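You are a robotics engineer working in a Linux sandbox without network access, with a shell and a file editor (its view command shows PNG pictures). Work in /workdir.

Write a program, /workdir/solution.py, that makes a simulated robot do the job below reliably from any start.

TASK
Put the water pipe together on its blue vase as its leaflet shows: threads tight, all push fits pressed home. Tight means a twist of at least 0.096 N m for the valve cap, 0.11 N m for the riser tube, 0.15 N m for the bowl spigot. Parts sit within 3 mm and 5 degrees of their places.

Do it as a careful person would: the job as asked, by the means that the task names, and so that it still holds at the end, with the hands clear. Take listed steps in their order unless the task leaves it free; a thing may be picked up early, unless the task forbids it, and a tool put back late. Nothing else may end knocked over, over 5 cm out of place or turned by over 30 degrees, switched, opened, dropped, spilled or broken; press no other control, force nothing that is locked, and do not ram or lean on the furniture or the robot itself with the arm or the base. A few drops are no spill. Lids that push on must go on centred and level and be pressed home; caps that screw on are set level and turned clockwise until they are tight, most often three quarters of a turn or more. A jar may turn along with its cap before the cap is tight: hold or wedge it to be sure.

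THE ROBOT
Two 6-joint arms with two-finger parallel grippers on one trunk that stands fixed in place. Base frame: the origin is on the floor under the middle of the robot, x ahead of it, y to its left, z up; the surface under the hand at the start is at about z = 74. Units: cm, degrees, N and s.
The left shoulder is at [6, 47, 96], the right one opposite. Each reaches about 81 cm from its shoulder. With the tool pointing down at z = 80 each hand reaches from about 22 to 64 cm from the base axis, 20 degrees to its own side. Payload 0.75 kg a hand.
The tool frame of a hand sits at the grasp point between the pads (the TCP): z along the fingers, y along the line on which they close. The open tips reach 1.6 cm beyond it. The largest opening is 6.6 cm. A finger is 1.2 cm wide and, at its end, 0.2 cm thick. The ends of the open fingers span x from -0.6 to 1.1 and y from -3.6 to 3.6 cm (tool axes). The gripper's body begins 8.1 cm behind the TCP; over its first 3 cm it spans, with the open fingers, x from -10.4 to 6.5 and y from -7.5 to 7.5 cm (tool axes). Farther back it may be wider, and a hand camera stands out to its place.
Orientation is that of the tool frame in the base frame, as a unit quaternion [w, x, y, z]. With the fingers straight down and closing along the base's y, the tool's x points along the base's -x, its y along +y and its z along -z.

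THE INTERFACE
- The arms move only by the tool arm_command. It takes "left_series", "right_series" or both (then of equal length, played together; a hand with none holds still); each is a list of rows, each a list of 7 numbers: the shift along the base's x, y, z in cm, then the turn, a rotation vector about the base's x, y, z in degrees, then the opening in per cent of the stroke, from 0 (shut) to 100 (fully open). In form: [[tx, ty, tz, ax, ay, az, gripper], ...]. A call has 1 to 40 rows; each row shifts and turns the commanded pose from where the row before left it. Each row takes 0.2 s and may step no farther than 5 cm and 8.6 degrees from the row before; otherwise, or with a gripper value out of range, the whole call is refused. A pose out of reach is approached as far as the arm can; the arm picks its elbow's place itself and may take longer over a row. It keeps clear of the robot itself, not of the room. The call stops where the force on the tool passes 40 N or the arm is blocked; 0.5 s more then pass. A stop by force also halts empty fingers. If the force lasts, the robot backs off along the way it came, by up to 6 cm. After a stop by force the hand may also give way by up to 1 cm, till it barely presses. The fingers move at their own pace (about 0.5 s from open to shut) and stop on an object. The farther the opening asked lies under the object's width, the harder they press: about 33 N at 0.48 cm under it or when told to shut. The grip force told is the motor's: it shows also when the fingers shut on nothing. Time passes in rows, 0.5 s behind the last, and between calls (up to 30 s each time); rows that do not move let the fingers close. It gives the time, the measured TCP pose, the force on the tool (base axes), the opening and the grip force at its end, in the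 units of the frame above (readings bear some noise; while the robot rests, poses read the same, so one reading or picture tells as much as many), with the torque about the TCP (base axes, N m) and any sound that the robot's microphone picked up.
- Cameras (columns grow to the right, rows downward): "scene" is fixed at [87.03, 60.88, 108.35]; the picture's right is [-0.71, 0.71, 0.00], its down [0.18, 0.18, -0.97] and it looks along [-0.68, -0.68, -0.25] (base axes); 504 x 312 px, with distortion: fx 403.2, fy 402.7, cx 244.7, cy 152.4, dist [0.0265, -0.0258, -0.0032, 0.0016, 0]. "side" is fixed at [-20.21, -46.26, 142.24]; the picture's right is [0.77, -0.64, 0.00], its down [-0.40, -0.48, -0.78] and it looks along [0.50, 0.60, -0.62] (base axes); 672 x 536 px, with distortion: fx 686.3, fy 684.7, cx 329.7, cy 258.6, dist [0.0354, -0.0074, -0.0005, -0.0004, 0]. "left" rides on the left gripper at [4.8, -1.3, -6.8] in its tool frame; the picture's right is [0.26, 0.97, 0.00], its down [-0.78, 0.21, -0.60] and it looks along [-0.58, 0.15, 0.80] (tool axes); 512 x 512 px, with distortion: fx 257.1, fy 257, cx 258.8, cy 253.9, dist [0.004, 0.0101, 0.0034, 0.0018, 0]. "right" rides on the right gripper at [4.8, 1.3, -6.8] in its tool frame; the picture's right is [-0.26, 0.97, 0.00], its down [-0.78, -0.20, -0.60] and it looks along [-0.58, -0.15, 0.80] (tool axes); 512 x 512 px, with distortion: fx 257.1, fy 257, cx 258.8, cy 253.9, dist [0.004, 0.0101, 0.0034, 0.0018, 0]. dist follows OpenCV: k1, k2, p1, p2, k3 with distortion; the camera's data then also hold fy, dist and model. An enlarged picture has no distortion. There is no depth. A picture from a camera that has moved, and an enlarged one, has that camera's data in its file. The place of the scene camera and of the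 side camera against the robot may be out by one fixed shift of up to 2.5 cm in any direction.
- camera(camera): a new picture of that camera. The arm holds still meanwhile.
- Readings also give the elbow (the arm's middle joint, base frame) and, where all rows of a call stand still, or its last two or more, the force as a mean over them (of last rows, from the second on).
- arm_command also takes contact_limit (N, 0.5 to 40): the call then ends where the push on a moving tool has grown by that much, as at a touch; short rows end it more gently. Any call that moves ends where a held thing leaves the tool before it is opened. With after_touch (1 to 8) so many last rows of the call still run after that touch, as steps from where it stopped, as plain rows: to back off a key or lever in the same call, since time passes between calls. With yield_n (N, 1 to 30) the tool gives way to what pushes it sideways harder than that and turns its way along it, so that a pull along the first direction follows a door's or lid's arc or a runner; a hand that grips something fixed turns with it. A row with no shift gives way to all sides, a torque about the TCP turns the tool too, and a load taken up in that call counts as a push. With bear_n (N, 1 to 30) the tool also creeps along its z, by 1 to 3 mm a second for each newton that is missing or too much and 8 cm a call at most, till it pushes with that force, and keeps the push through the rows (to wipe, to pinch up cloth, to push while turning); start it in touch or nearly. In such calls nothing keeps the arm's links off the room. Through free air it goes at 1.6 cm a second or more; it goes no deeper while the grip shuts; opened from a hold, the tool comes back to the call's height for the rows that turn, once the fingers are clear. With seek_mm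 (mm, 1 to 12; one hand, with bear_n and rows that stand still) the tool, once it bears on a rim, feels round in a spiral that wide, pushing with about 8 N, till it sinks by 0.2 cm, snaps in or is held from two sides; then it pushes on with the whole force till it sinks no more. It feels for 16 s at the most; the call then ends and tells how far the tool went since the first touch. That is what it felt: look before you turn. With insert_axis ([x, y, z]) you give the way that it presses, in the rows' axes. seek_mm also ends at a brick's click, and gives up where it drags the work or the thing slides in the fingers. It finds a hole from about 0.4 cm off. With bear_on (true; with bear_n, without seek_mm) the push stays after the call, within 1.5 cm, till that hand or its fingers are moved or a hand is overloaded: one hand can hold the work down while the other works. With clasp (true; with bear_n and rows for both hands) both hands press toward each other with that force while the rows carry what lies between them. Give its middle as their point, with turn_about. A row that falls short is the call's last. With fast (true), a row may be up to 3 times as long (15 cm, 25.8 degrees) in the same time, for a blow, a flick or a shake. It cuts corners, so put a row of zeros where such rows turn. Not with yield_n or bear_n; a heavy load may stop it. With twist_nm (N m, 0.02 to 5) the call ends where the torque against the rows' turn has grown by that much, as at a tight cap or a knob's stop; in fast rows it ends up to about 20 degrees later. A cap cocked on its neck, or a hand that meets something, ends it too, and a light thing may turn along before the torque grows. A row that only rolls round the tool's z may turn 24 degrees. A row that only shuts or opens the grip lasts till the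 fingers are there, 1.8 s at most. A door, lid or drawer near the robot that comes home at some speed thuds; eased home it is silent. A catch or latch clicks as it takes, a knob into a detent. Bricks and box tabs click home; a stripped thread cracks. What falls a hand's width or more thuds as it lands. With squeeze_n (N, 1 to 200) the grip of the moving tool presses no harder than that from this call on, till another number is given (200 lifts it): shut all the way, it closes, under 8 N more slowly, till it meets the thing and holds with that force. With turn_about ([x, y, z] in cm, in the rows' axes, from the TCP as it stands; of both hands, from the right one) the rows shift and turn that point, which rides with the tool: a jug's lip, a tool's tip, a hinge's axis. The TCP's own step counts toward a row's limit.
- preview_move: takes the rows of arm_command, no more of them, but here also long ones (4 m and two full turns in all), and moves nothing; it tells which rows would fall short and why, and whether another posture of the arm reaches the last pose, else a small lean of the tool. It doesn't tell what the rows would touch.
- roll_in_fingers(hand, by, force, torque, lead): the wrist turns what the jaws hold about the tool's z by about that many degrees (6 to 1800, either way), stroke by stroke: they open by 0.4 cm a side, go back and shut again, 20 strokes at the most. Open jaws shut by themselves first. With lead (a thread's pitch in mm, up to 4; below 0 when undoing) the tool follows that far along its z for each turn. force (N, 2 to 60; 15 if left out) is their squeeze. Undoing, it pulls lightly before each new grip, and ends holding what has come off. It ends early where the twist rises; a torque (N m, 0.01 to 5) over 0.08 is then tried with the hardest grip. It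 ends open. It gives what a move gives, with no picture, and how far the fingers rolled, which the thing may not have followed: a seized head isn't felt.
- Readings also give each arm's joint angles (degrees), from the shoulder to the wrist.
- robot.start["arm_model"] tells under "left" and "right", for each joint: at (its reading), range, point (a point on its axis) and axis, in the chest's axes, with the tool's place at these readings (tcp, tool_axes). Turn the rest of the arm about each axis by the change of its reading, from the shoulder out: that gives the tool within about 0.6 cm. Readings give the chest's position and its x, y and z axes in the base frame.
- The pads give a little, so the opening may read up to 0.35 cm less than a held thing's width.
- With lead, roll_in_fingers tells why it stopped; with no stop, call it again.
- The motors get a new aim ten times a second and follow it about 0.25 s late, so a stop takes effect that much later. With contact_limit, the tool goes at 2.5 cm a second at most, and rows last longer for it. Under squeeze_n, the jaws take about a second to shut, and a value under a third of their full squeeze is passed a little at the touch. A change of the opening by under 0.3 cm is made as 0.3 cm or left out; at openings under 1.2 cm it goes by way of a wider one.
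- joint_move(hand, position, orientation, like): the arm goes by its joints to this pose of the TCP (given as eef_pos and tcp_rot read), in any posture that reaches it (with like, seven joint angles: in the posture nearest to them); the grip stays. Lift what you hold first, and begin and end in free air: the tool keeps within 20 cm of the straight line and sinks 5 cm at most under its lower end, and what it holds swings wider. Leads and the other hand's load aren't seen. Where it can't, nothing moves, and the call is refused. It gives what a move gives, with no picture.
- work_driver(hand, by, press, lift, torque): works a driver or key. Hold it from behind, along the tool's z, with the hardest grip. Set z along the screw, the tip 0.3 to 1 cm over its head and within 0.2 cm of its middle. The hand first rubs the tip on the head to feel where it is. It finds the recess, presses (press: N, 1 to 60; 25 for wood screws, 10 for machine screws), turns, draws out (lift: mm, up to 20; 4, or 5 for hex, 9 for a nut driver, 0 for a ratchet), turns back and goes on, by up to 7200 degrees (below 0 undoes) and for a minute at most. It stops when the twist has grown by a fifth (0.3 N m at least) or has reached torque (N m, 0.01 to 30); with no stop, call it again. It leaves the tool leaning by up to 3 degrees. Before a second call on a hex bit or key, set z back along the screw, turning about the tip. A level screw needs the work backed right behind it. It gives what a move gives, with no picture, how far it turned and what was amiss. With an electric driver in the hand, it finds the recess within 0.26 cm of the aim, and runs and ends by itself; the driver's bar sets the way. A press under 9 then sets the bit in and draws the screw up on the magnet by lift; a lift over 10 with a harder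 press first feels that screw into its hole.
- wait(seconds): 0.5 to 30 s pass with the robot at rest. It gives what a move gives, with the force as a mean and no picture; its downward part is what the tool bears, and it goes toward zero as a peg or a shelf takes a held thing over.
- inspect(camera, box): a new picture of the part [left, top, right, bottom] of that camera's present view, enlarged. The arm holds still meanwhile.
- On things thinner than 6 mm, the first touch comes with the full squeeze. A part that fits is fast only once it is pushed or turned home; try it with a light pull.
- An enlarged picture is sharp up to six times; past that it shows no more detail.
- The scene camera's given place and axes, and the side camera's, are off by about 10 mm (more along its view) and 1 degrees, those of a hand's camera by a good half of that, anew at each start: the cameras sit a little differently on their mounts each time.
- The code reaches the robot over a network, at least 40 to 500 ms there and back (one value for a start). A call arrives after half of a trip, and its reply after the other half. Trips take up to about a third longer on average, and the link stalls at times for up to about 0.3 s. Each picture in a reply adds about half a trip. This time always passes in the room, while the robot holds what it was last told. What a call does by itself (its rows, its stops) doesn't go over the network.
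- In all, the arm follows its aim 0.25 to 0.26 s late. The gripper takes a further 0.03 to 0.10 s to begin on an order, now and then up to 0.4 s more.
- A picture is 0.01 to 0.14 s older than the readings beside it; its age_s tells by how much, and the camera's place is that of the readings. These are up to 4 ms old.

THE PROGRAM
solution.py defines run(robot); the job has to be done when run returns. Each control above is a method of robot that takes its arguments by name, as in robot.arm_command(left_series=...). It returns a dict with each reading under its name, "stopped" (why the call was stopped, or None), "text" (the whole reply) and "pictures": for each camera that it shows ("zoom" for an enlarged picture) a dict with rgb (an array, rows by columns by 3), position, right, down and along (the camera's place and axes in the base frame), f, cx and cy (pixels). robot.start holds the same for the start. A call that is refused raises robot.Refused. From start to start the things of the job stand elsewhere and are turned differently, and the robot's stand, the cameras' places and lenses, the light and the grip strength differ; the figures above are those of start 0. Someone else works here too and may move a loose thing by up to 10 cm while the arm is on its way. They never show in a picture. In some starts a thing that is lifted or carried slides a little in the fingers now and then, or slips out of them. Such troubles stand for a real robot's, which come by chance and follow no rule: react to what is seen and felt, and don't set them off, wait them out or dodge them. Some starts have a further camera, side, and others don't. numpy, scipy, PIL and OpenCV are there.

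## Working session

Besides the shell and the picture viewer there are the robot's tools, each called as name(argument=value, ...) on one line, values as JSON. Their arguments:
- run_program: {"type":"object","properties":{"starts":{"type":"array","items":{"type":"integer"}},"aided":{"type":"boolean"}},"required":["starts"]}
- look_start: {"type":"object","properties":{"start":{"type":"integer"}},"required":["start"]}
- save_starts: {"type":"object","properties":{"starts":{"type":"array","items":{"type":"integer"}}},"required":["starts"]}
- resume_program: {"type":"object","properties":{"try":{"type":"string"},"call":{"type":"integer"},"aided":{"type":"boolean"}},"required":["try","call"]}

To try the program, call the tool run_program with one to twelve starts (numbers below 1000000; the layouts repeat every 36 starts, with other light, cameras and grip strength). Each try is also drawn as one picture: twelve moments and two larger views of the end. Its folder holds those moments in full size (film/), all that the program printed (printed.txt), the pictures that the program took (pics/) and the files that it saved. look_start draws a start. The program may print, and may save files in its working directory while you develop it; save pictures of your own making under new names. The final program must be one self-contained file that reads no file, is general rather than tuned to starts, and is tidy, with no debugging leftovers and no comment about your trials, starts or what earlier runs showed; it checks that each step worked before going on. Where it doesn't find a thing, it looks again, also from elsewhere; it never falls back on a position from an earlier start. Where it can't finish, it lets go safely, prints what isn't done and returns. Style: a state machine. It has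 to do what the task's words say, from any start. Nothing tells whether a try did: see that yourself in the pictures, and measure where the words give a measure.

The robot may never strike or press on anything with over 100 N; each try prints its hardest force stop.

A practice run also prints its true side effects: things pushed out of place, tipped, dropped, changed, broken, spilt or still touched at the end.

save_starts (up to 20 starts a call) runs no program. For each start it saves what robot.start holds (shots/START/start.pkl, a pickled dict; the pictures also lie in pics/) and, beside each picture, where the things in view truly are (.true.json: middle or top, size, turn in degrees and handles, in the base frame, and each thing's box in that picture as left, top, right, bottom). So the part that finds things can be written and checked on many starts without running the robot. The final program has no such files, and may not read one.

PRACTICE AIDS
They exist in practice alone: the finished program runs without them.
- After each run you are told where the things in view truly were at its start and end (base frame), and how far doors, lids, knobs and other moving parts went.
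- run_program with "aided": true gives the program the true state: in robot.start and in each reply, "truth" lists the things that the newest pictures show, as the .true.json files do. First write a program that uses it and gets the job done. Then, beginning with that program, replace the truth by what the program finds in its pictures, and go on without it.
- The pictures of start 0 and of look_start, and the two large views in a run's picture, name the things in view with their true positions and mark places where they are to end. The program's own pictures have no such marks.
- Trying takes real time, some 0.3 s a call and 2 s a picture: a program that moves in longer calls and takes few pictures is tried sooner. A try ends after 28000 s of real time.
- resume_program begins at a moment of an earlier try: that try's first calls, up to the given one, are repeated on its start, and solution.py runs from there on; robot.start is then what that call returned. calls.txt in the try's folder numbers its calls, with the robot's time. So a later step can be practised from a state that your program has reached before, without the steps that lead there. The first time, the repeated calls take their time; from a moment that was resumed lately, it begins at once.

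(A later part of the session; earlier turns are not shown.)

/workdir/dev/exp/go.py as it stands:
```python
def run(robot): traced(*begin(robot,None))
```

```bash
cd /workdir/dev; wc -l src/*.py; cat mk.sh from.sh
```

```text
   202 src/a_geom.py
   165 src/b_shapes.py
   107 src/c_parts.py
   263 src/d_vision.py
   161 src/e_belief.py
   154 src/f_arm.py
   327 src/g_sight.py
   367 src/h_plan.py
   242 src/i_look.py
   216 src/j_errands.py
   535 src/k_job.py
  2739 total
#!/bin/bash
# mk.sh [exp]: build solution.py from src (+ tracing and an experiment)
cd /workdir/dev
if [ -z "$1" ]; then cat src/*.py > ../solution.py; else cat src/*.py exp/trace.py exp/$1.py > ../solution.py; fi
python3 -m py_compile ../solution.py && wc -l ../solution.py
#!/bin/bash
# from.sh [run/ck_file [state]]: traced job from a checkpoint (or from the start)
cd /workdir/dev
if [ -z "$1" ]; then A=None; else A="'$1'"; fi
if [ -z "$2" ]; then echo "def run(robot): traced(*begin(robot,$A))" > exp/go.py
else echo "def run(robot): j,_=begin(robot,$A); traced(j,j.$2)" > exp/go.py; fi; ./mk.sh go
Run 036: processes peak at 1.1 GB -> sandbox memory limits parallel starts
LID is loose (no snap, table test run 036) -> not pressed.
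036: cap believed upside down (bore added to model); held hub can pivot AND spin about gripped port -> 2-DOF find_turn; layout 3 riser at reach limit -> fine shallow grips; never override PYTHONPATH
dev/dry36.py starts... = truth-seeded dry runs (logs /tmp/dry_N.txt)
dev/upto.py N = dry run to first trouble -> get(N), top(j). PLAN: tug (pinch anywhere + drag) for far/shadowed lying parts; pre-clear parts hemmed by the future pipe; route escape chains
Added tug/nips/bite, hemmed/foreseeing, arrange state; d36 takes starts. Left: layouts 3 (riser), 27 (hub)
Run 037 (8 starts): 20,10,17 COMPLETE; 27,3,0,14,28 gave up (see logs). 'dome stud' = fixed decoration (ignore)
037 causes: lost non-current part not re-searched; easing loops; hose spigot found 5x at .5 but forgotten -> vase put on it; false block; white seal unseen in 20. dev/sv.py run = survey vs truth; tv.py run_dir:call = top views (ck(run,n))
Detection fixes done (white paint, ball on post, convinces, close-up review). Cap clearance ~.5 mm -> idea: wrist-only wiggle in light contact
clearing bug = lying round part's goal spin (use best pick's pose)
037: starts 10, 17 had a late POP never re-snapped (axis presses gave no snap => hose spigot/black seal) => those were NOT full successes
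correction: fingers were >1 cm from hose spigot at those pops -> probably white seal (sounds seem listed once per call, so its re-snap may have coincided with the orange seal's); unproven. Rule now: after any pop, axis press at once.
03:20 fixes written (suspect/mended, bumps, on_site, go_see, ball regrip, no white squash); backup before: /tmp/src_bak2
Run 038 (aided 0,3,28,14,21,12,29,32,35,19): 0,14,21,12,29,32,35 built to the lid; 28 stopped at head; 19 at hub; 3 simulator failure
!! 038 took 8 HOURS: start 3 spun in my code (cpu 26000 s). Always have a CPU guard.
```

```bash
cd /workdir/dev; cat src/k_job.py | head -420
```

```text
# ---------------------------------------------------------------- the job, as a state machine

class Job(Planner):
    """Each state is a method that does one piece of work, checks it and returns the next state.

    survey -> choose -> take -> carry -> (offer -> take -> carry) -> fit -> fasten -> press or screw -> confirm,
    and from there to choose again or to finish. A part that is in the way goes from carry to set_down.
    Any trouble leads to recover.
    """

    TRIES, STATES = 9, 150

    def __init__(self, robot):
        super().__init__(robot)
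        self.robot, self.tries, self.carries, self.pressed, self.mended = robot, 0, 0, [], 0
        self.errand, self.replan, self.arrive, self.checks = None, None, None, collections.Counter()
        self.worker, self.target, self.arc, self.ready, self.states = self.arms[0], None, None, False, 0

    def run(self):
        state = self.survey
        while state:
            state = self.attempt(state)

    def attempt(self, state):
        """Runs a state; each of the leaflet's steps may take only so many tries and so many states."""
        self.states += 1
        try:
            return self.give_up if self.states == self.STATES else state()
        except (Trouble, self.robot.Refused) as trouble:
            print(f"In '{state.__name__}': {trouble}.")
            self.tries += 1
            return self.recover if self.tries < self.TRIES else self.give_up

    # ------------------------------------------------------------ finding and planning

    def survey(self):
        for arm in self.arms:
            self.calibrate(arm)
        self.search(list(SHAPES), 16)
        self.face_leaflet()
        self.world.relax()
        for thing in sorted(self.world.known(), key=lambda thing: -thing.trust):
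            self.world.settle(thing, 3.0)
        self.floor = TABLE
        self.fence()
        return self.arrange

    def arrange(self):
        """Settles where the pipe is to stand."""
        self.site, self.ready = self.things["vase"].pose.p, False
        if self.awkwardness(self.site) > 5 or self.bumped() or not self.sited():
            self.site = self.best_site()
        return self.choose

    def choose(self):
        if not self.todo:
            return self.finish
        step, vase = self.todo[0], self.things["vase"]
        thing = self.things[step.name]
        seen_once = [self.things[each.name] for each in self.todo if self.things[each.name].sightings]
        for needed in (vase, *(arm.held for arm in self.arms if arm.held), *seen_once, thing):
            if needed.trust <= SURE:
                self.find_again(needed)
        if any(arm.held for arm in self.arms):
            return self.carry
        if self.hub_bare() and abs(self.skew()) > (60 if thing.parent else 28) and self.tries < 4:
            return self.swivel
        if self.entered(step):
            return self.fasten
        if not self.ready:
            return self.make_site
        if not self.sited() and step is STEPS[0]:
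            return self.arrange
        self.site = vase.pose.p
        return self.begin(functools.partial(self.fitting, step), self.fit, thing)

    def make_site(self):
        """Clears the pipe's site and its surroundings, part by part, and then brings the vase there."""
        if self.bumped():
            return self.arrange
        for thing in self.loose():
            plan = functools.partial(self.clearing, thing)
            self.checks[thing.name] += 1
            if self.on_site(thing) or self.checks[thing.name] < 4 and self.hemmed(thing) and (plan() or not self.picks(thing)):
                return self.begin(plan, self.set_down, thing)
            self.checks[thing.name] = 4
        if not self.sited():
            return self.begin(self.siting, self.set_down, self.things["vase"])
        self.ready, self.tries = True, self.tries // 2
        return self.choose

    def siting(self):
        vase = self.things["vase"]
        if self.bumped():
            return None
        return self.errand_to(vase, self.picks(vase), [Pose(p=self.site) @ spin for spin in SPINS], 7.0)

    def begin(self, plan, arrive, thing):
        """Starts the planned errand or, if there is none, one that eases the way for it."""
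        self.errand, self.replan, self.arrive = plan(), plan, arrive
        if self.errand:
            return self.take
        self.tries += 1
        if self.tries < self.TRIES:
            self.errand = self.easing(thing)
            if self.errand:
                eased = self.errand.thing
                self.replan, self.arrive = functools.partial(self.clearing, eased, thing.middle, eased.middle), self.set_down
                return self.take
            self.errand = self.tugging(thing)
            if self.errand:
                return self.tug
        thing.trust = SURE
        raise Trouble(f"no way was found to bring the {thing.name} to its place")

    # ------------------------------------------------------------ taking and carrying

    def grasp(self, arm, thing, grip, start):
        """Closes a hand on a thing, steering by its own camera; gives where the thing then lies in the fingers."""
        def tool():
            return (spun_like(thing.pose, start) if thing.shape.round else thing.pose) @ grip.pose

        arm.opening, planned = grip.opening, tool()
        self.approach(arm, backed(planned, 5), planned.shifted(3 * EZ), planned)
        for back in (2.2, 0.6):
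            thing.base.loosen(variances([0.1, 0.1, 0.03], 1.0 if thing.base is thing else 0.3))
            self.make_sure(arm, thing, insist=back > 1)
            if norm(tool().p - planned.p) > 1.2:
                raise Trouble(f"the {thing.name} is not where it was")
            arm.reach(backed(tool(), back), 0.2 + back / 10)
        arm.reach(tool(), 0.13)
        if grip.low:
            arm.glide(arm.tool.pose.shifted(-0.35 * EZ), 0.3, free=False)
        arm.set_fingers(grip.closing)
        for rise in (0.15, 0.25, 0.35):
            if thing.name == "ball" and arm.width > grip.width - 0.06:  # The fingers have met its post, which is wider.
                arm.set_fingers(grip.opening)
                arm.reach(tool().shifted(rise * EZ), 0.05)
                arm.set_fingers(grip.closing)
        if not grip.holds(arm.width):
            thing.base.jostle()
            raise Trouble(f"the fingers closed to {arm.width} cm at the {thing.name}")
        return grip.pose.inv.shifted((arm.tool.pose.inv @ (tool() @ PINCH) - PINCH) * [1, 0, 1])

    def take(self):
        arm, thing = self.errand.arm, self.errand.thing
        lie = self.grasp(arm, thing, self.errand.grip, self.errand.start)
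        thing.put(arm.tool.pose @ lie, variances(0.05, 1.0), arm.tool)
        thing.jostle()
        arm.held, self.carries = thing, 0
        if arm.other.held:
            self.let_go(arm.other)
        elif arm.glide(arm.tool.pose.shifted(lift(thing) * EZ), 1.5, free=False):
            thing.put(self.errand.start, variances(0.4, 4.0))
            thing.trust, arm.held = SURE, None
            raise Trouble(f"the {thing.name} did not come up")
        arm.claims = arm.other.claims = []
        self.make_sure(arm, thing)
        return self.carry

    def tug(self):
        """Drags a part that cannot be taken where it lies, and looks for it anew."""
        arm, thing = self.errand.arm, self.errand.thing
        shift = self.errand.goal.p - self.errand.start.p
        self.grasp(arm, thing, self.errand.grip, self.errand.start)
        start = arm.tool.pose
        thing.put(thing.pose.shifted(shift), variances(1.0, 10.0))
        thing.trust, arm.claims = SURE, []
        for pose in (start.shifted(2 * HOVER * EZ), start.shifted(shift + 2 * HOVER * EZ), start.shifted(shift)):
            if arm.glide(pose, 0.6, free=False):
                break
        arm.resync()
        self.let_go(arm)
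        arm.glide(arm.tool.pose.shifted(3 * EZ), 1.5)
        self.find_again(thing)
        return self.choose

    def carry(self):
        """Plans anew from the way in which the part truly lies in the fingers; one that keeps failing is put down."""
        thing, self.carries = self.errand.thing, self.carries + 1
        self.errand = self.replan() if self.carries < 5 else None
        if not self.errand:
            self.replan, self.arrive = functools.partial(self.clearing, thing), self.set_down
            self.errand, self.tries = self.replan(), self.tries + 1
        if not self.errand:
            return self.give_up
        return self.offer if self.errand.onward else self.arrive

    def offer(self):
        errand = self.errand
        self.tries += 0.5
        if self.tries >= self.TRIES:
            raise Trouble(f"the {errand.thing.name} went from hand to hand without a useful grip")
        self.approach(errand.arm, *[self.carrying(errand.goal)] * 2)
        errand.thing.jostle()
        self.make_sure(errand.arm, errand.thing, insist=False)
        self.errand = errand.onward
        return self.take

    def carrying(self, pose):
        """The tool's pose that gives the held thing this pose, turned about its axis as planned."""
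        errand = self.errand
        return spun_like(pose, errand.goal @ errand.grip.pose @ errand.thing.local) @ errand.thing.local.inv

    def let_go(self, arm):
        arm.held, arm.steadies = None, False
        arm.set_fingers(arm.width + 1.1)
        arm.glide(backed(arm.tool.pose, 4.0), 1.5)
        arm.claims = []

    def set_down(self):
        arm, thing, goal = self.errand.arm, self.errand.thing, self.errand.goal
        self.approach(arm, self.carrying(goal.shifted(5 * EZ)), self.carrying(goal))
        thing.jostle()
        self.make_sure(arm, thing, insist=False)
        self.bumps.append(thing.middle)
        arm.reach(self.carrying(goal.shifted(HOVER * EZ)), 0.2, pace=1.5)
        arm.glide(self.carrying(goal.shifted(-1.5 * HOVER * EZ)), 0.3, free=False)
        thing.put(resting(thing.name, thing.pose), variances([0.3, 0.3, 0.1], 2.0))
        self.let_go(arm)
        self.make_sure(arm, thing)
        self.world.settle(thing)
        if thing.name != "vase" or angle(thing.pose.axis, EZ) < 3:
            self.bumps.pop()
        return self.choose

    # ------------------------------------------------------------ fitting and fastening

    def height(self, step):
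        """How far a part is above its seat."""
        return (self.seat(step).inv @ self.things[step.name].middle)[2] - SHAPES[step.name].middle[2]

    def entered(self, step):
        """Whether a part is in or on the mouth of its seat."""
        local = self.seat(step).inv @ self.things[step.name].pose
        foot = local @ ((step.mouth - step.entry) * EZ)
        return norm(foot[:2]) < 0.55 and -0.6 < self.height(step) < step.entry - 0.05 and local.axis[2] > 0.9

    def attach(self, step, height, shift, tilt):
        """Takes a part to sit this high over its seat, give or take a shift (cm) and a tilt (degrees)."""
        thing = self.things[step.name]
        pose = spun_like(self.seat(step) @ Pose(p=height * EZ), thing.pose)
        thing.put(pose, variances([shift, shift, 3 * shift], [tilt, tilt, 30]), self.things[step.onto])
        self.world.pin(thing, pose, 99, [99, 99, 1])

    def fit(self):
        step, arm, thing, vase = self.todo[0], self.errand.arm, self.errand.thing, self.things["vase"]

        def tool(height):
            return self.carrying(self.seat(step) @ Pose(p=height * EZ))

        def inspect(camera):
            low, high = self.seat(step) @ ((step.mouth - 2) * EZ), thing.pose @ (thing.shape.height * EZ)
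            return self.look_at_pipe(camera, (low + high) / 2, max(norm(high - low) / 2, min(thing.shape.radius, 4)) + 1.5)

        def lower(depth):
            """Goes down into the seat's mouth; a part that rests on the rim is edged toward the middle."""
            aside = np.zeros(3)
            for _ in range(7):
                arm.glide(tool(step.entry - depth).shifted(aside), min(0.3 + depth / 4, 0.6), free=False)
                thing.jostle(0.3)
                vase.jostle(0.1)
                inspect(arm.other)
                if step.name == "ball" or self.height(step) < step.entry - 0.12:
                    return
                aside = np.clip(aside + (self.seat(step) @ foot - thing.pose @ foot) * [1, 1, 0], -0.5, 0.5)
            raise Trouble(f"the {thing.name} did not go in")

        foot = (step.mouth - step.entry) * EZ
        self.approach(arm, tool(step.mouth + 2.5), tool(0))
        thing.jostle()
        vase.jostle(0.5)
        seen = [inspect(arm)]
        for height in (step.mouth + 1.0, step.entry + 0.5):
            self.watch(arm.other, thing, self.things[step.onto], self.seat(step) @ ((step.mouth + 1) * EZ))
            seen += [self.look_at_pipe(arm.other), inspect(arm.other)]
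            for each, fits in zip((vase, thing), zip(*seen)):
                if verdict(fits) is False or len(seen) > 3 and not any(fits):
                    each.trust = SURE
                    raise Trouble(f"the {each.name} was not seen where it should be")
            arm.reach(tool(height), 0.15, thing.local @ foot)
        thing.jostle(0.15)
        inspect(arm)
        inspect(arm.other)
        arm.reach(tool(step.entry + 0.3), 0.07, thing.local @ foot)
        for depth in (0.17,) if step.name == "ball" else (0.5, step.entry - 0.15):
            lower(depth)
        self.attach(step, self.height(step) if step.snaps or step.torque else 0, 0.06, 1.5)
        self.let_go(arm)
        vase.jostle(0.3)
        inspect(arm.other)
        self.worker = arm
        return self.choose

    def fasten(self):
        step = self.target = self.todo[0]
        return self.press if step.snaps else self.steady if step.torque else self.confirm

    def come_over(self, step, arm, ways, z):
        """Brings the open fingers over a seated part and looks at it; gives the height from which they can leave."""
        thing = self.things[step.name]
        clear = self.height(step) + thing.shape.height - z
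        self.approach(arm, self.seat(step) @ ways[0].shifted((clear + 2.5) * EZ), *(self.seat(step) @ way for way in ways[::-1]))
        thing.base.jostle(0.4)
        if not self.expect_pipe(arm) or thing is not self.newest:
            self.make_sure(arm, thing, insist=False)
        return clear

    def expect_pipe(self, arm):
        """Makes sure that the pipe has not plainly moved; tells whether the newest part was seen on it."""
        pipe, part = self.look_at_pipe(arm)
        if pipe is False:
            self.things["vase"].trust = SURE
            raise Trouble("the pipe was not seen where it should be")
        return part

    def press(self):
        """Pushes a part home with the fingertips, harder and harder until it is heard to snap."""
        step = self.target
        top, opening = step.press
        self.pressed.append(step)
        cost, arm, way = min(((costs.min(), arm, ways[costs.argmin()])
                              for arm, ways, costs in self.over(step, top, opening)), key=first)
        if cost == np.inf:
            raise Trouble(f"neither hand can get at the {step.name} from above")

        def tool(height):
            return self.seat(step) @ way.shifted(height * EZ)

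        arm.opening = max(opening, 3.5)
        clear = self.come_over(step, arm, [way], top)
        arm.opening = opening
        arm.reach(tool(clear + 0.5), 0.1)
        arm.glide(tool(self.height(step)), 0.4, free=False)
        if step not in OFF_AXIS:
            self.mended = self.world.sounds["pop"]
        snaps = self.world.sounds["snap"]
        for force in (10, 18, 25, 31, 36, 41, 45):
            if arm.lean(tool(arm.tool.pose.p[2] - tool(0).p[2]), force) or arm.force[2] > 31:
                break
            if self.world.sounds["snap"] > snaps and self.unsnapped() <= 0:
                break
        arm.lean(arm.tool.pose, 0)
        arm.glide(tool(clear + 3))
        self.worker = arm
        return self.confirm

    def unsnapped(self):
        """How many of the push fits so far were not heard to snap home, or were heard to pop out again."""
        fits = sum(step.snaps for step in STEPS if step not in self.todo[1:])
        return fits - self.world.sounds["snap"] + self.world.sounds["pop"]

    def hub_bare(self):
        """Whether the hub is in and can be got at from above."""
        return HUB not in self.todo and not self.things["riser"].parent

    def swivel(self):
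        """Turns the pipe by its hub until the hose port is handy to hold."""
        vase, z, count, arcs = self.things["vase"], 9.6, round(self.skew() / 15), []
        for arm, ways, costs in self.over(HUB, z, Arm.STROKE, *self.pipe()):
            for i, j in itertools.product(range(len(ways)), repeat=2):
                if abs(ways[i].R[1, 1]) > 0.99 and i != j:
                    run = np.linspace(i, j, abs(j - i) + 1).round().astype(int)
                    arcs.append((costs[run].max() + 3 * abs(j - i - count), arm, [ways[k] for k in run]))
        cost, arm, arc = min(arcs, key=first)
        self.tries += 1
        if cost == np.inf:
            raise Trouble("neither hand has room to turn the pipe")
        arm.spread()
        clear = self.come_over(HUB, arm, arc, z)
        arm.reach(self.seat(HUB) @ arc[0], 0.15)
        arm.set_fingers(0)
        before = arm.tool.pose
        arm.move([arm.tool.solve(pose.R, pose.p, arm.tool.q)[0] for pose in (self.seat(HUB) @ way for way in arc)], 1.0, False)
        vase.local = vase.local.turned(rot(EZ * rotvec(arm.tool.pose.R @ before.R.T)), vase.local.p)
        vase.jostle()
        arm.resync()
        arm.set_fingers(Arm.STROKE)
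        arm.glide(arm.tool.pose.shifted((clear + 2.5) * EZ))
        self.expect_pipe(arm)
        return self.choose

    def steady(self):
        """Has one hand hold the hub, which would else turn along with a thread."""
        step, hub = self.todo[0], self.things["hub"]
        cost, self.arc, hold = self.turning(step)
        if cost == np.inf:
            raise Trouble(f"the hands have no room to turn the {step.name} and to hold the hub")
        log('HOLD',hold.cost,hold.grip.pose@PINCH,hold.grip.pose.axis,len(self.arc))
        self.grasp(hold.arm, hub, hold.grip, hub.pose)
        hold.arm.steadies, self.worker = True, hold.arm.other
        return self.screw

    def screw(self):
        """Turns a part stroke by stroke, until two strokes in a row have ended at more than its torque."""
        step, arm, arc = self.todo[0], self.worker, self.arc
        thing, vase, (z, width), start = self.things[step.name], self.things["vase"], step.pinch, self.seat(step)

        def tool(turn, height):
            return spun_like(self.seat(step), start) @ Pose(rot(-EZ * turn)) @ arc[0].shifted(height * EZ)

        def twist(turn, height, push=0.0):
            pose = tool(turn, height)
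            arm.move([arm.tool.solve(pose.R, pose.p, arm.tool.q)[0]], 1.0, False, push)
            return arm.torque[2]

        def stroke(height, stiff):
            turn, twists = 0, [0.0]
            while turn < 15 * len(arc) - 15 and stiff < 9:
                turn += 5 if stiff else 15 - turn % 15
                twists.append(twist(turn, height, 4.0) - idle)
                stiff = stiff + 1 if twists[-1] > 0.07 else 0
                if min(twists[-2:]) > step.torque + 0.05:
                    return min(twists[-2:])
            return 0.0

        arm.opening, ends = width + AMPLE, [0.0]
        clear = self.come_over(step, arm, arc, z)
```

```bash
cd /workdir/dev; sed -n 420,540p src/k_job.py; cat src/f_arm.py
```

```text
        clear = self.come_over(step, arm, arc, z)
        idle = np.mean([twist(turn, clear + 2.5) for turn in range(8, 40, 7)])
        log('IDLE',idle)
        for _ in range(100 // (len(arc) - 1) + 4):
            arm.opening = width + SCANT
            arm.reach(tool(0, self.height(step)), 0.12)
            arm.set_fingers(0)
            if abs(arm.width - width + 0.15) > 0.4:
                raise Trouble(f"the fingers closed to {arm.width} cm at the {step.name}")
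            ends.append(stroke(self.height(step), int(ends[-1] > 0)))
            log('STROKE',ends[-1])
            arm.resync()
            arm.set_fingers(width + SCANT)
            thing.loosen(variances([0.03, 0.03, 0.1], 1.0 + angle(thing.local.axis, EZ)))
            vase.loosen_about(thing.middle, variances([0.2, 0.2, 0.01], [0.05, 0.05, 4.0]))
            self.expect_pipe(arm)
            if min(ends[-2:]) > 0:
                print(f"The {step.name} took a twist of {max(ends[-2:]):.2f} N m.")
                arm.glide(arm.tool.pose.shifted((clear + 2) * EZ))
                self.let_go(arm.other)
                return self.confirm
            if norm(rotvec(self.seat(step).R @ start.R.T)) > 8 + len(arc):
                raise Trouble(f"the pipe turned along with the {step.name}")
            twist(0, self.height(step) + 0.15)
        raise Trouble(f"the {step.name} did not come tight")

    def in_place(self, step, arm):
        """Whether a camera shows a part sitting on its seat; of the ball only the colour can be seen."""
        thing = self.things[step.name]
        if step.name == "ball":
            shot = Shot(self.world, arm, arm.box_round(thing.middle, 2.0))
            log('TINT',shot.tint(shot.match(thing, thing.shape), thing.name))
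            return shot.tint(shot.match(thing, thing.shape), thing.name) > 0.3
        thing.loosen(variances([0.05, 0.05, 0.3], 2.0))
        seen = all(map(any, zip(self.look_at_pipe(arm), self.look_at_pipe(arm, thing.middle - EZ, thing.shape.radius + 3))))
        log('CONFIRM',step.name,seen,self.height(step),angle(thing.local.axis, EZ),self.unsnapped())
        return seen and self.entered(step) and self.height(step) < 0.22 and angle(thing.local.axis, EZ) < 4.5

    def witnesses(self, step):
        """The arms whose cameras may show a part, first as they stand and then from other sides."""
        arm, sights = self.worker.other, []
        yield self.worker if step.name == "ball" else arm
        self.worker.claims = []
        for camera in (arm, arm, self.worker):
            sights.append(self.watch(camera, self.newest, self.things[step.onto], shunned=sights))
            yield camera

    def suspect(self, step):
        """The part to press next, if any. A push beside the pipe's axis can lever the white seal out, with a pop."""
        fitted = STEPS[:STEPS.index(step) + 1]
        if self.world.sounds["pop"] > self.mended and len(self.pressed) < 12:
            return [each for each in fitted if each not in OFF_AXIS][-1]
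        beside = [each for each in fitted if each in OFF_AXIS and each.snaps and not self.things["dish"].parent]
        for each in [step] + beside[-1:]:
            if self.unsnapped() > 0 and each.snaps and self.pressed.count(each) < (3 if each is step else 1):
                return each
        return None

    def confirm(self):
        step = self.todo[0]
        self.target = self.suspect(step)
        if self.target:
            return self.press
        self.things["vase"].jostle(0.4)
        self.world.settle(self.things["vase"])
        if not any(self.in_place(step, arm) for arm in self.witnesses(step)):
            self.newest.trust = SURE
            raise Trouble(f"the {step.name} was not seen to sit in its place")
        if self.unsnapped() > 0:
            print(f"The {step.name} sits in its place, but one of the push fits was not heard to snap home.")
        self.world.sounds["snap"] += self.unsnapped()
        self.attach(step, 0.0, 0.015, 0.25)
        self.todo.pop(0)
        self.tries, self.pressed, self.worker.failures, self.worker.other.failures = 0, [], [], []
        return self.choose

    # ------------------------------------------------------------ getting out of trouble, and ending

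    def recover(self):
        """Frees empty fingers and backs each hand out to where it began its close work."""
        if self.floor > TABLE:
            return self.survey
        for arm in sorted(self.arms, key=lambda arm: arm.steadies):
            arm.resync()
            claims, arm.claims = arm.claims, []
            if arm.steadies:
                self.let_go(arm)
            elif claims:
                arm.failures.append(arm.tool.at(claims[-1]))
                if not arm.held:
                    arm.set_fingers(arm.width + 0.8)
                arm.glide(arm.tool.at(claims[0]), free=False)
        if self.newest.base.name == "vase":
            self.things["vase"].trust = SURE
        return self.choose

    def give_up(self):
        """Backs the hands out and puts down what they hold."""
        with contextlib.suppress(Trouble, self.robot.Refused):
            self.recover()
        for arm in self.arms * 3:
            with contextlib.suppress(Trouble, self.robot.Refused):
                self.errand = arm.held and self.clearing(arm.held)
                if self.errand and not self.errand.onward:
                    self.set_down()
        return self.finish

    def finish(self):
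        for arm in self.arms:
            with contextlib.suppress(Trouble, self.robot.Refused):
                self.park(arm)
        print("Not done: " + ", ".join(step.name for step in self.todo) if self.todo else "The water pipe is put together.")


def run(robot):
    Job(robot).run()


# ---------------------------------------------------------------- moving an arm

class Trouble(Exception):
    """A step did not work out; the message tells what was seen or felt."""


class Arm:
    """Drives one arm to true postures, allowing for the give (degrees per N m) and the drag in its joints."""

    STROKE = 6.6
    GIVE = np.array([0.3, 0.155, 0.17, 0.7, 0.35, 1.0])
    DRAG = np.array([0.27, 0.1, 0.08, 0.1, 0.1, 0.28])
    DRAG_UNDER_LOAD = np.array([0.0, 0.08, 0.08, 0.0, 0.0, 0.0])

    def __init__(self, robot, belief, sounds, hand):
        self.robot, self.sounds, self.hand, self.other = robot, sounds, hand, None
        self.model = Kinematics(robot.start, hand)
        motors = self.read(robot.start)
        self.lens = View.of(robot.start["pictures"][hand])
        self.tool = Tool(belief, self.model, motors, self.model.forward(motors).inv @ self.lens.pose)
        self.sense, self.opening, self.held, self.steadies = np.zeros(6), self.STROKE, None, False
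        self.claims, self.failures = [], []
        self.aim = self.lead(motors)

    @property
    def busy(self):
        return bool(self.held or self.steadies)

    def read(self, reply):
        self.width, self.force = reply[self.hand + "_width"], np.array(reply[self.hand + "_force"])
        self.torque = np.array(reply[self.hand + "_wrist_torque"])
        axes = Rotation.from_quat(np.roll(reply[self.hand + "_tcp_rot"], -1)).as_matrix()
        motors = np.array(reply[self.hand + "_joint angles"])[Kinematics.MOVING]
        return self.model.refined(motors, 0.03, Pose(axes, reply[self.hand + "_eef_pos"]), (0.02, 0.06))

    def listen(self, reply):
        self.sounds.update(re.findall("snap|pop", str(reply.get("heard"))))
        return reply

    def heed(self, reply):
        for arm in (self, self.other):
            arm.tool.follow(arm.read(reply))
        self.listen(reply)
        for arm in (self, self.other):
            if arm.held and f"({arm.hand} hand): the held thing left" in str(reply["stopped"]):
                thing, arm.held = arm.held, None
                thing.put(thing.pose, variances(0.3, 3.0))
                thing.trust = 0.0
                raise Trouble(f"the {thing.name} slipped out of the {arm.hand} hand")
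        return reply

    def picture(self, box=None):
        if box is None:
            view = View.of(self.listen(self.robot.camera(camera=self.hand))["pictures"][self.hand])
        else:
            view = View.of(self.listen(self.robot.inspect(camera=self.hand, box=box))["pictures"]["zoom"])
        self.tool.follow(self.model.refined(self.tool.motors, 0.2, view.pose @ self.tool.mount.inv, (0.01, 0.03)))
        return view

    def box_round(self, point, radius):
        """The square of the camera's picture that shows a ball in the room."""
        uv = self.lens.project(self.tool.camera.pose.inv @ point + radius * np.vstack([np.eye(3), -np.eye(3)]))
        half = int(np.clip(0.55 * np.ptp(uv, axis=0).max(), 43, self.lens.size.min() // 2))
        u, v = np.clip(uv.mean(0), half, self.lens.size - half).astype(int).tolist()
        return [u - half, v - half, u + half, v + half]

    def lag(self, motors, push=0.0):
        """The aim that holds the motors at these angles while the tool pushes down (N), and the drag to either side."""
        borne = (WEIGHTS.get(self.held.name, 0.3) if self.held else 0.0) - push
        load = self.model.weights(motors) - 0.01 * np.degrees(borne * self.model.jacobian(motors)[2])
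        return motors - self.GIVE * load, self.DRAG + self.DRAG_UNDER_LOAD * abs(load)

    def lead(self, motors, push=0.0):
        middle, drag = self.lag(motors, push)
        return middle + self.sense * drag

    def resync(self):
        self.aim = self.lead(self.tool.motors)

    def play(self, aims, pace):
        """Takes the aim through these motor angles, at up to pace cm a row."""
        rows, before = [], self.model.forward(self.aim)
        for aim in aims:
            rates = [self.model.jacobian(q) @ (aim - self.aim) for q in np.linspace(self.aim, aim, 5)]
            count = int(max(max(norm(rate[:3]) / pace, norm(rate[3:]) / min(7.8, 8 * pace)) for rate in rates)) + 1
            shares = np.r_[np.arange(0.5 if pace > 2 else 1, count), count] / count
            for pose in map(self.model.forward, self.aim + shares[:, None] * (aim - self.aim)):
                rows.append([*difference(pose, before, np.zeros(3)).tolist(), 100 * self.opening / self.STROKE])
                before = pose
            self.aim = aim
        for start in range(0, len(rows), 40):
            reply = self.heed(self.robot.arm_command(**{self.hand + "_series": rows[start:start + 40]}))
            if reply["stopped"]:
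                self.resync()
                return reply["stopped"]
        return None

    def move(self, postures, pace=4.0, free=True, push=0.0):
        """Goes through true postures: in free air, till it has swung out, or else perhaps held up by what it touches."""
        aims, motors = [], self.tool.motors
        middle, drag = self.lag(motors, push)
        self.sense = np.clip((self.aim - middle) / drag, -1, 1)
        for goal in map(self.tool.motors_for, postures):
            sense, most = self.sense, np.minimum(0.8 + 0.3 * abs(goal - motors), 1)
            self.sense = np.clip(sense + (goal - motors) / 0.1, np.minimum(-most, sense), np.maximum(most, sense))
            if abs(sense - self.sense)[:3].max() > 1:
                aims.append(self.lead(motors, push))
            aims.append(self.lead(goal, push))
            motors = goal
        rest = 1 + int(1 + pace) if free else 1
        stopped = self.play(aims + aims[-1:] * rest, pace)
        if free:
            self.resync()
            if stopped:
                raise Trouble(f"the {self.hand} arm was stopped: {stopped}")
        return stopped

    def glide(self, pose, pace=1.0, free=True):
        """Takes the tool to a pose along a straight line."""
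        here = self.tool.pose
        shares = np.linspace(0, 1, int(norm(pose.p - here.p) / 2.5) + 2)[1:]
        solved = [self.tool.solve(step.R, step.p, self.tool.q) for step in (here.toward(pose, s) for s in shares)]
        if min(room for _, room in solved) < -4:
            raise Trouble(f"a place is beyond the reach of the {self.hand} arm")
        return self.move([q for q, _ in solved], pace, free)

    def reach(self, pose, within, point=PINCH, pace=1.0):
        """Glides to a pose and corrects, until a point of the tool is within so many cm of its place."""
        miss = pose @ point - self.tool.pose @ point
        for attempt in range(6):
            if norm(miss * [1, 1, 0.6]) < within * (1 + attempt / 8):
                break
            askew = norm(rotvec(pose.R @ self.tool.pose.R.T)) > 1.0
            self.glide(pose if askew or norm(miss) > 1.0 else self.tool.pose.shifted(miss), pace)
            before, miss = miss, pose @ point - self.tool.pose @ point
            if attempt and norm(miss) > 0.2 + 1.5 * within and norm(miss - before) < 0.08:
                raise Trouble(f"the {self.hand} hand met something on its way")

    def lean(self, pose, force):
        """Pushes straight down with about this force (N) on what holds the tool up at a pose."""
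        here, below = (self.tool.motors_for(self.tool.solve(pose.R, pose.p - depth * EZ, self.tool.q)[0]) for depth in (0, 1))
        self.sense = np.clip(3 * (below - here), -1, 1) * min(force / 5, 1)
        return self.play([self.lead(here, force)] * 3, 0.5)

    def set_fingers(self, opening):
        self.opening = float(np.clip(opening, 0.0, self.STROKE))
        self.play([self.aim], 1.0)

    def spread(self):
        """Has empty fingers open during the next move, which clears the camera's view."""
        if not self.held:
            self.opening = self.STROKE
```

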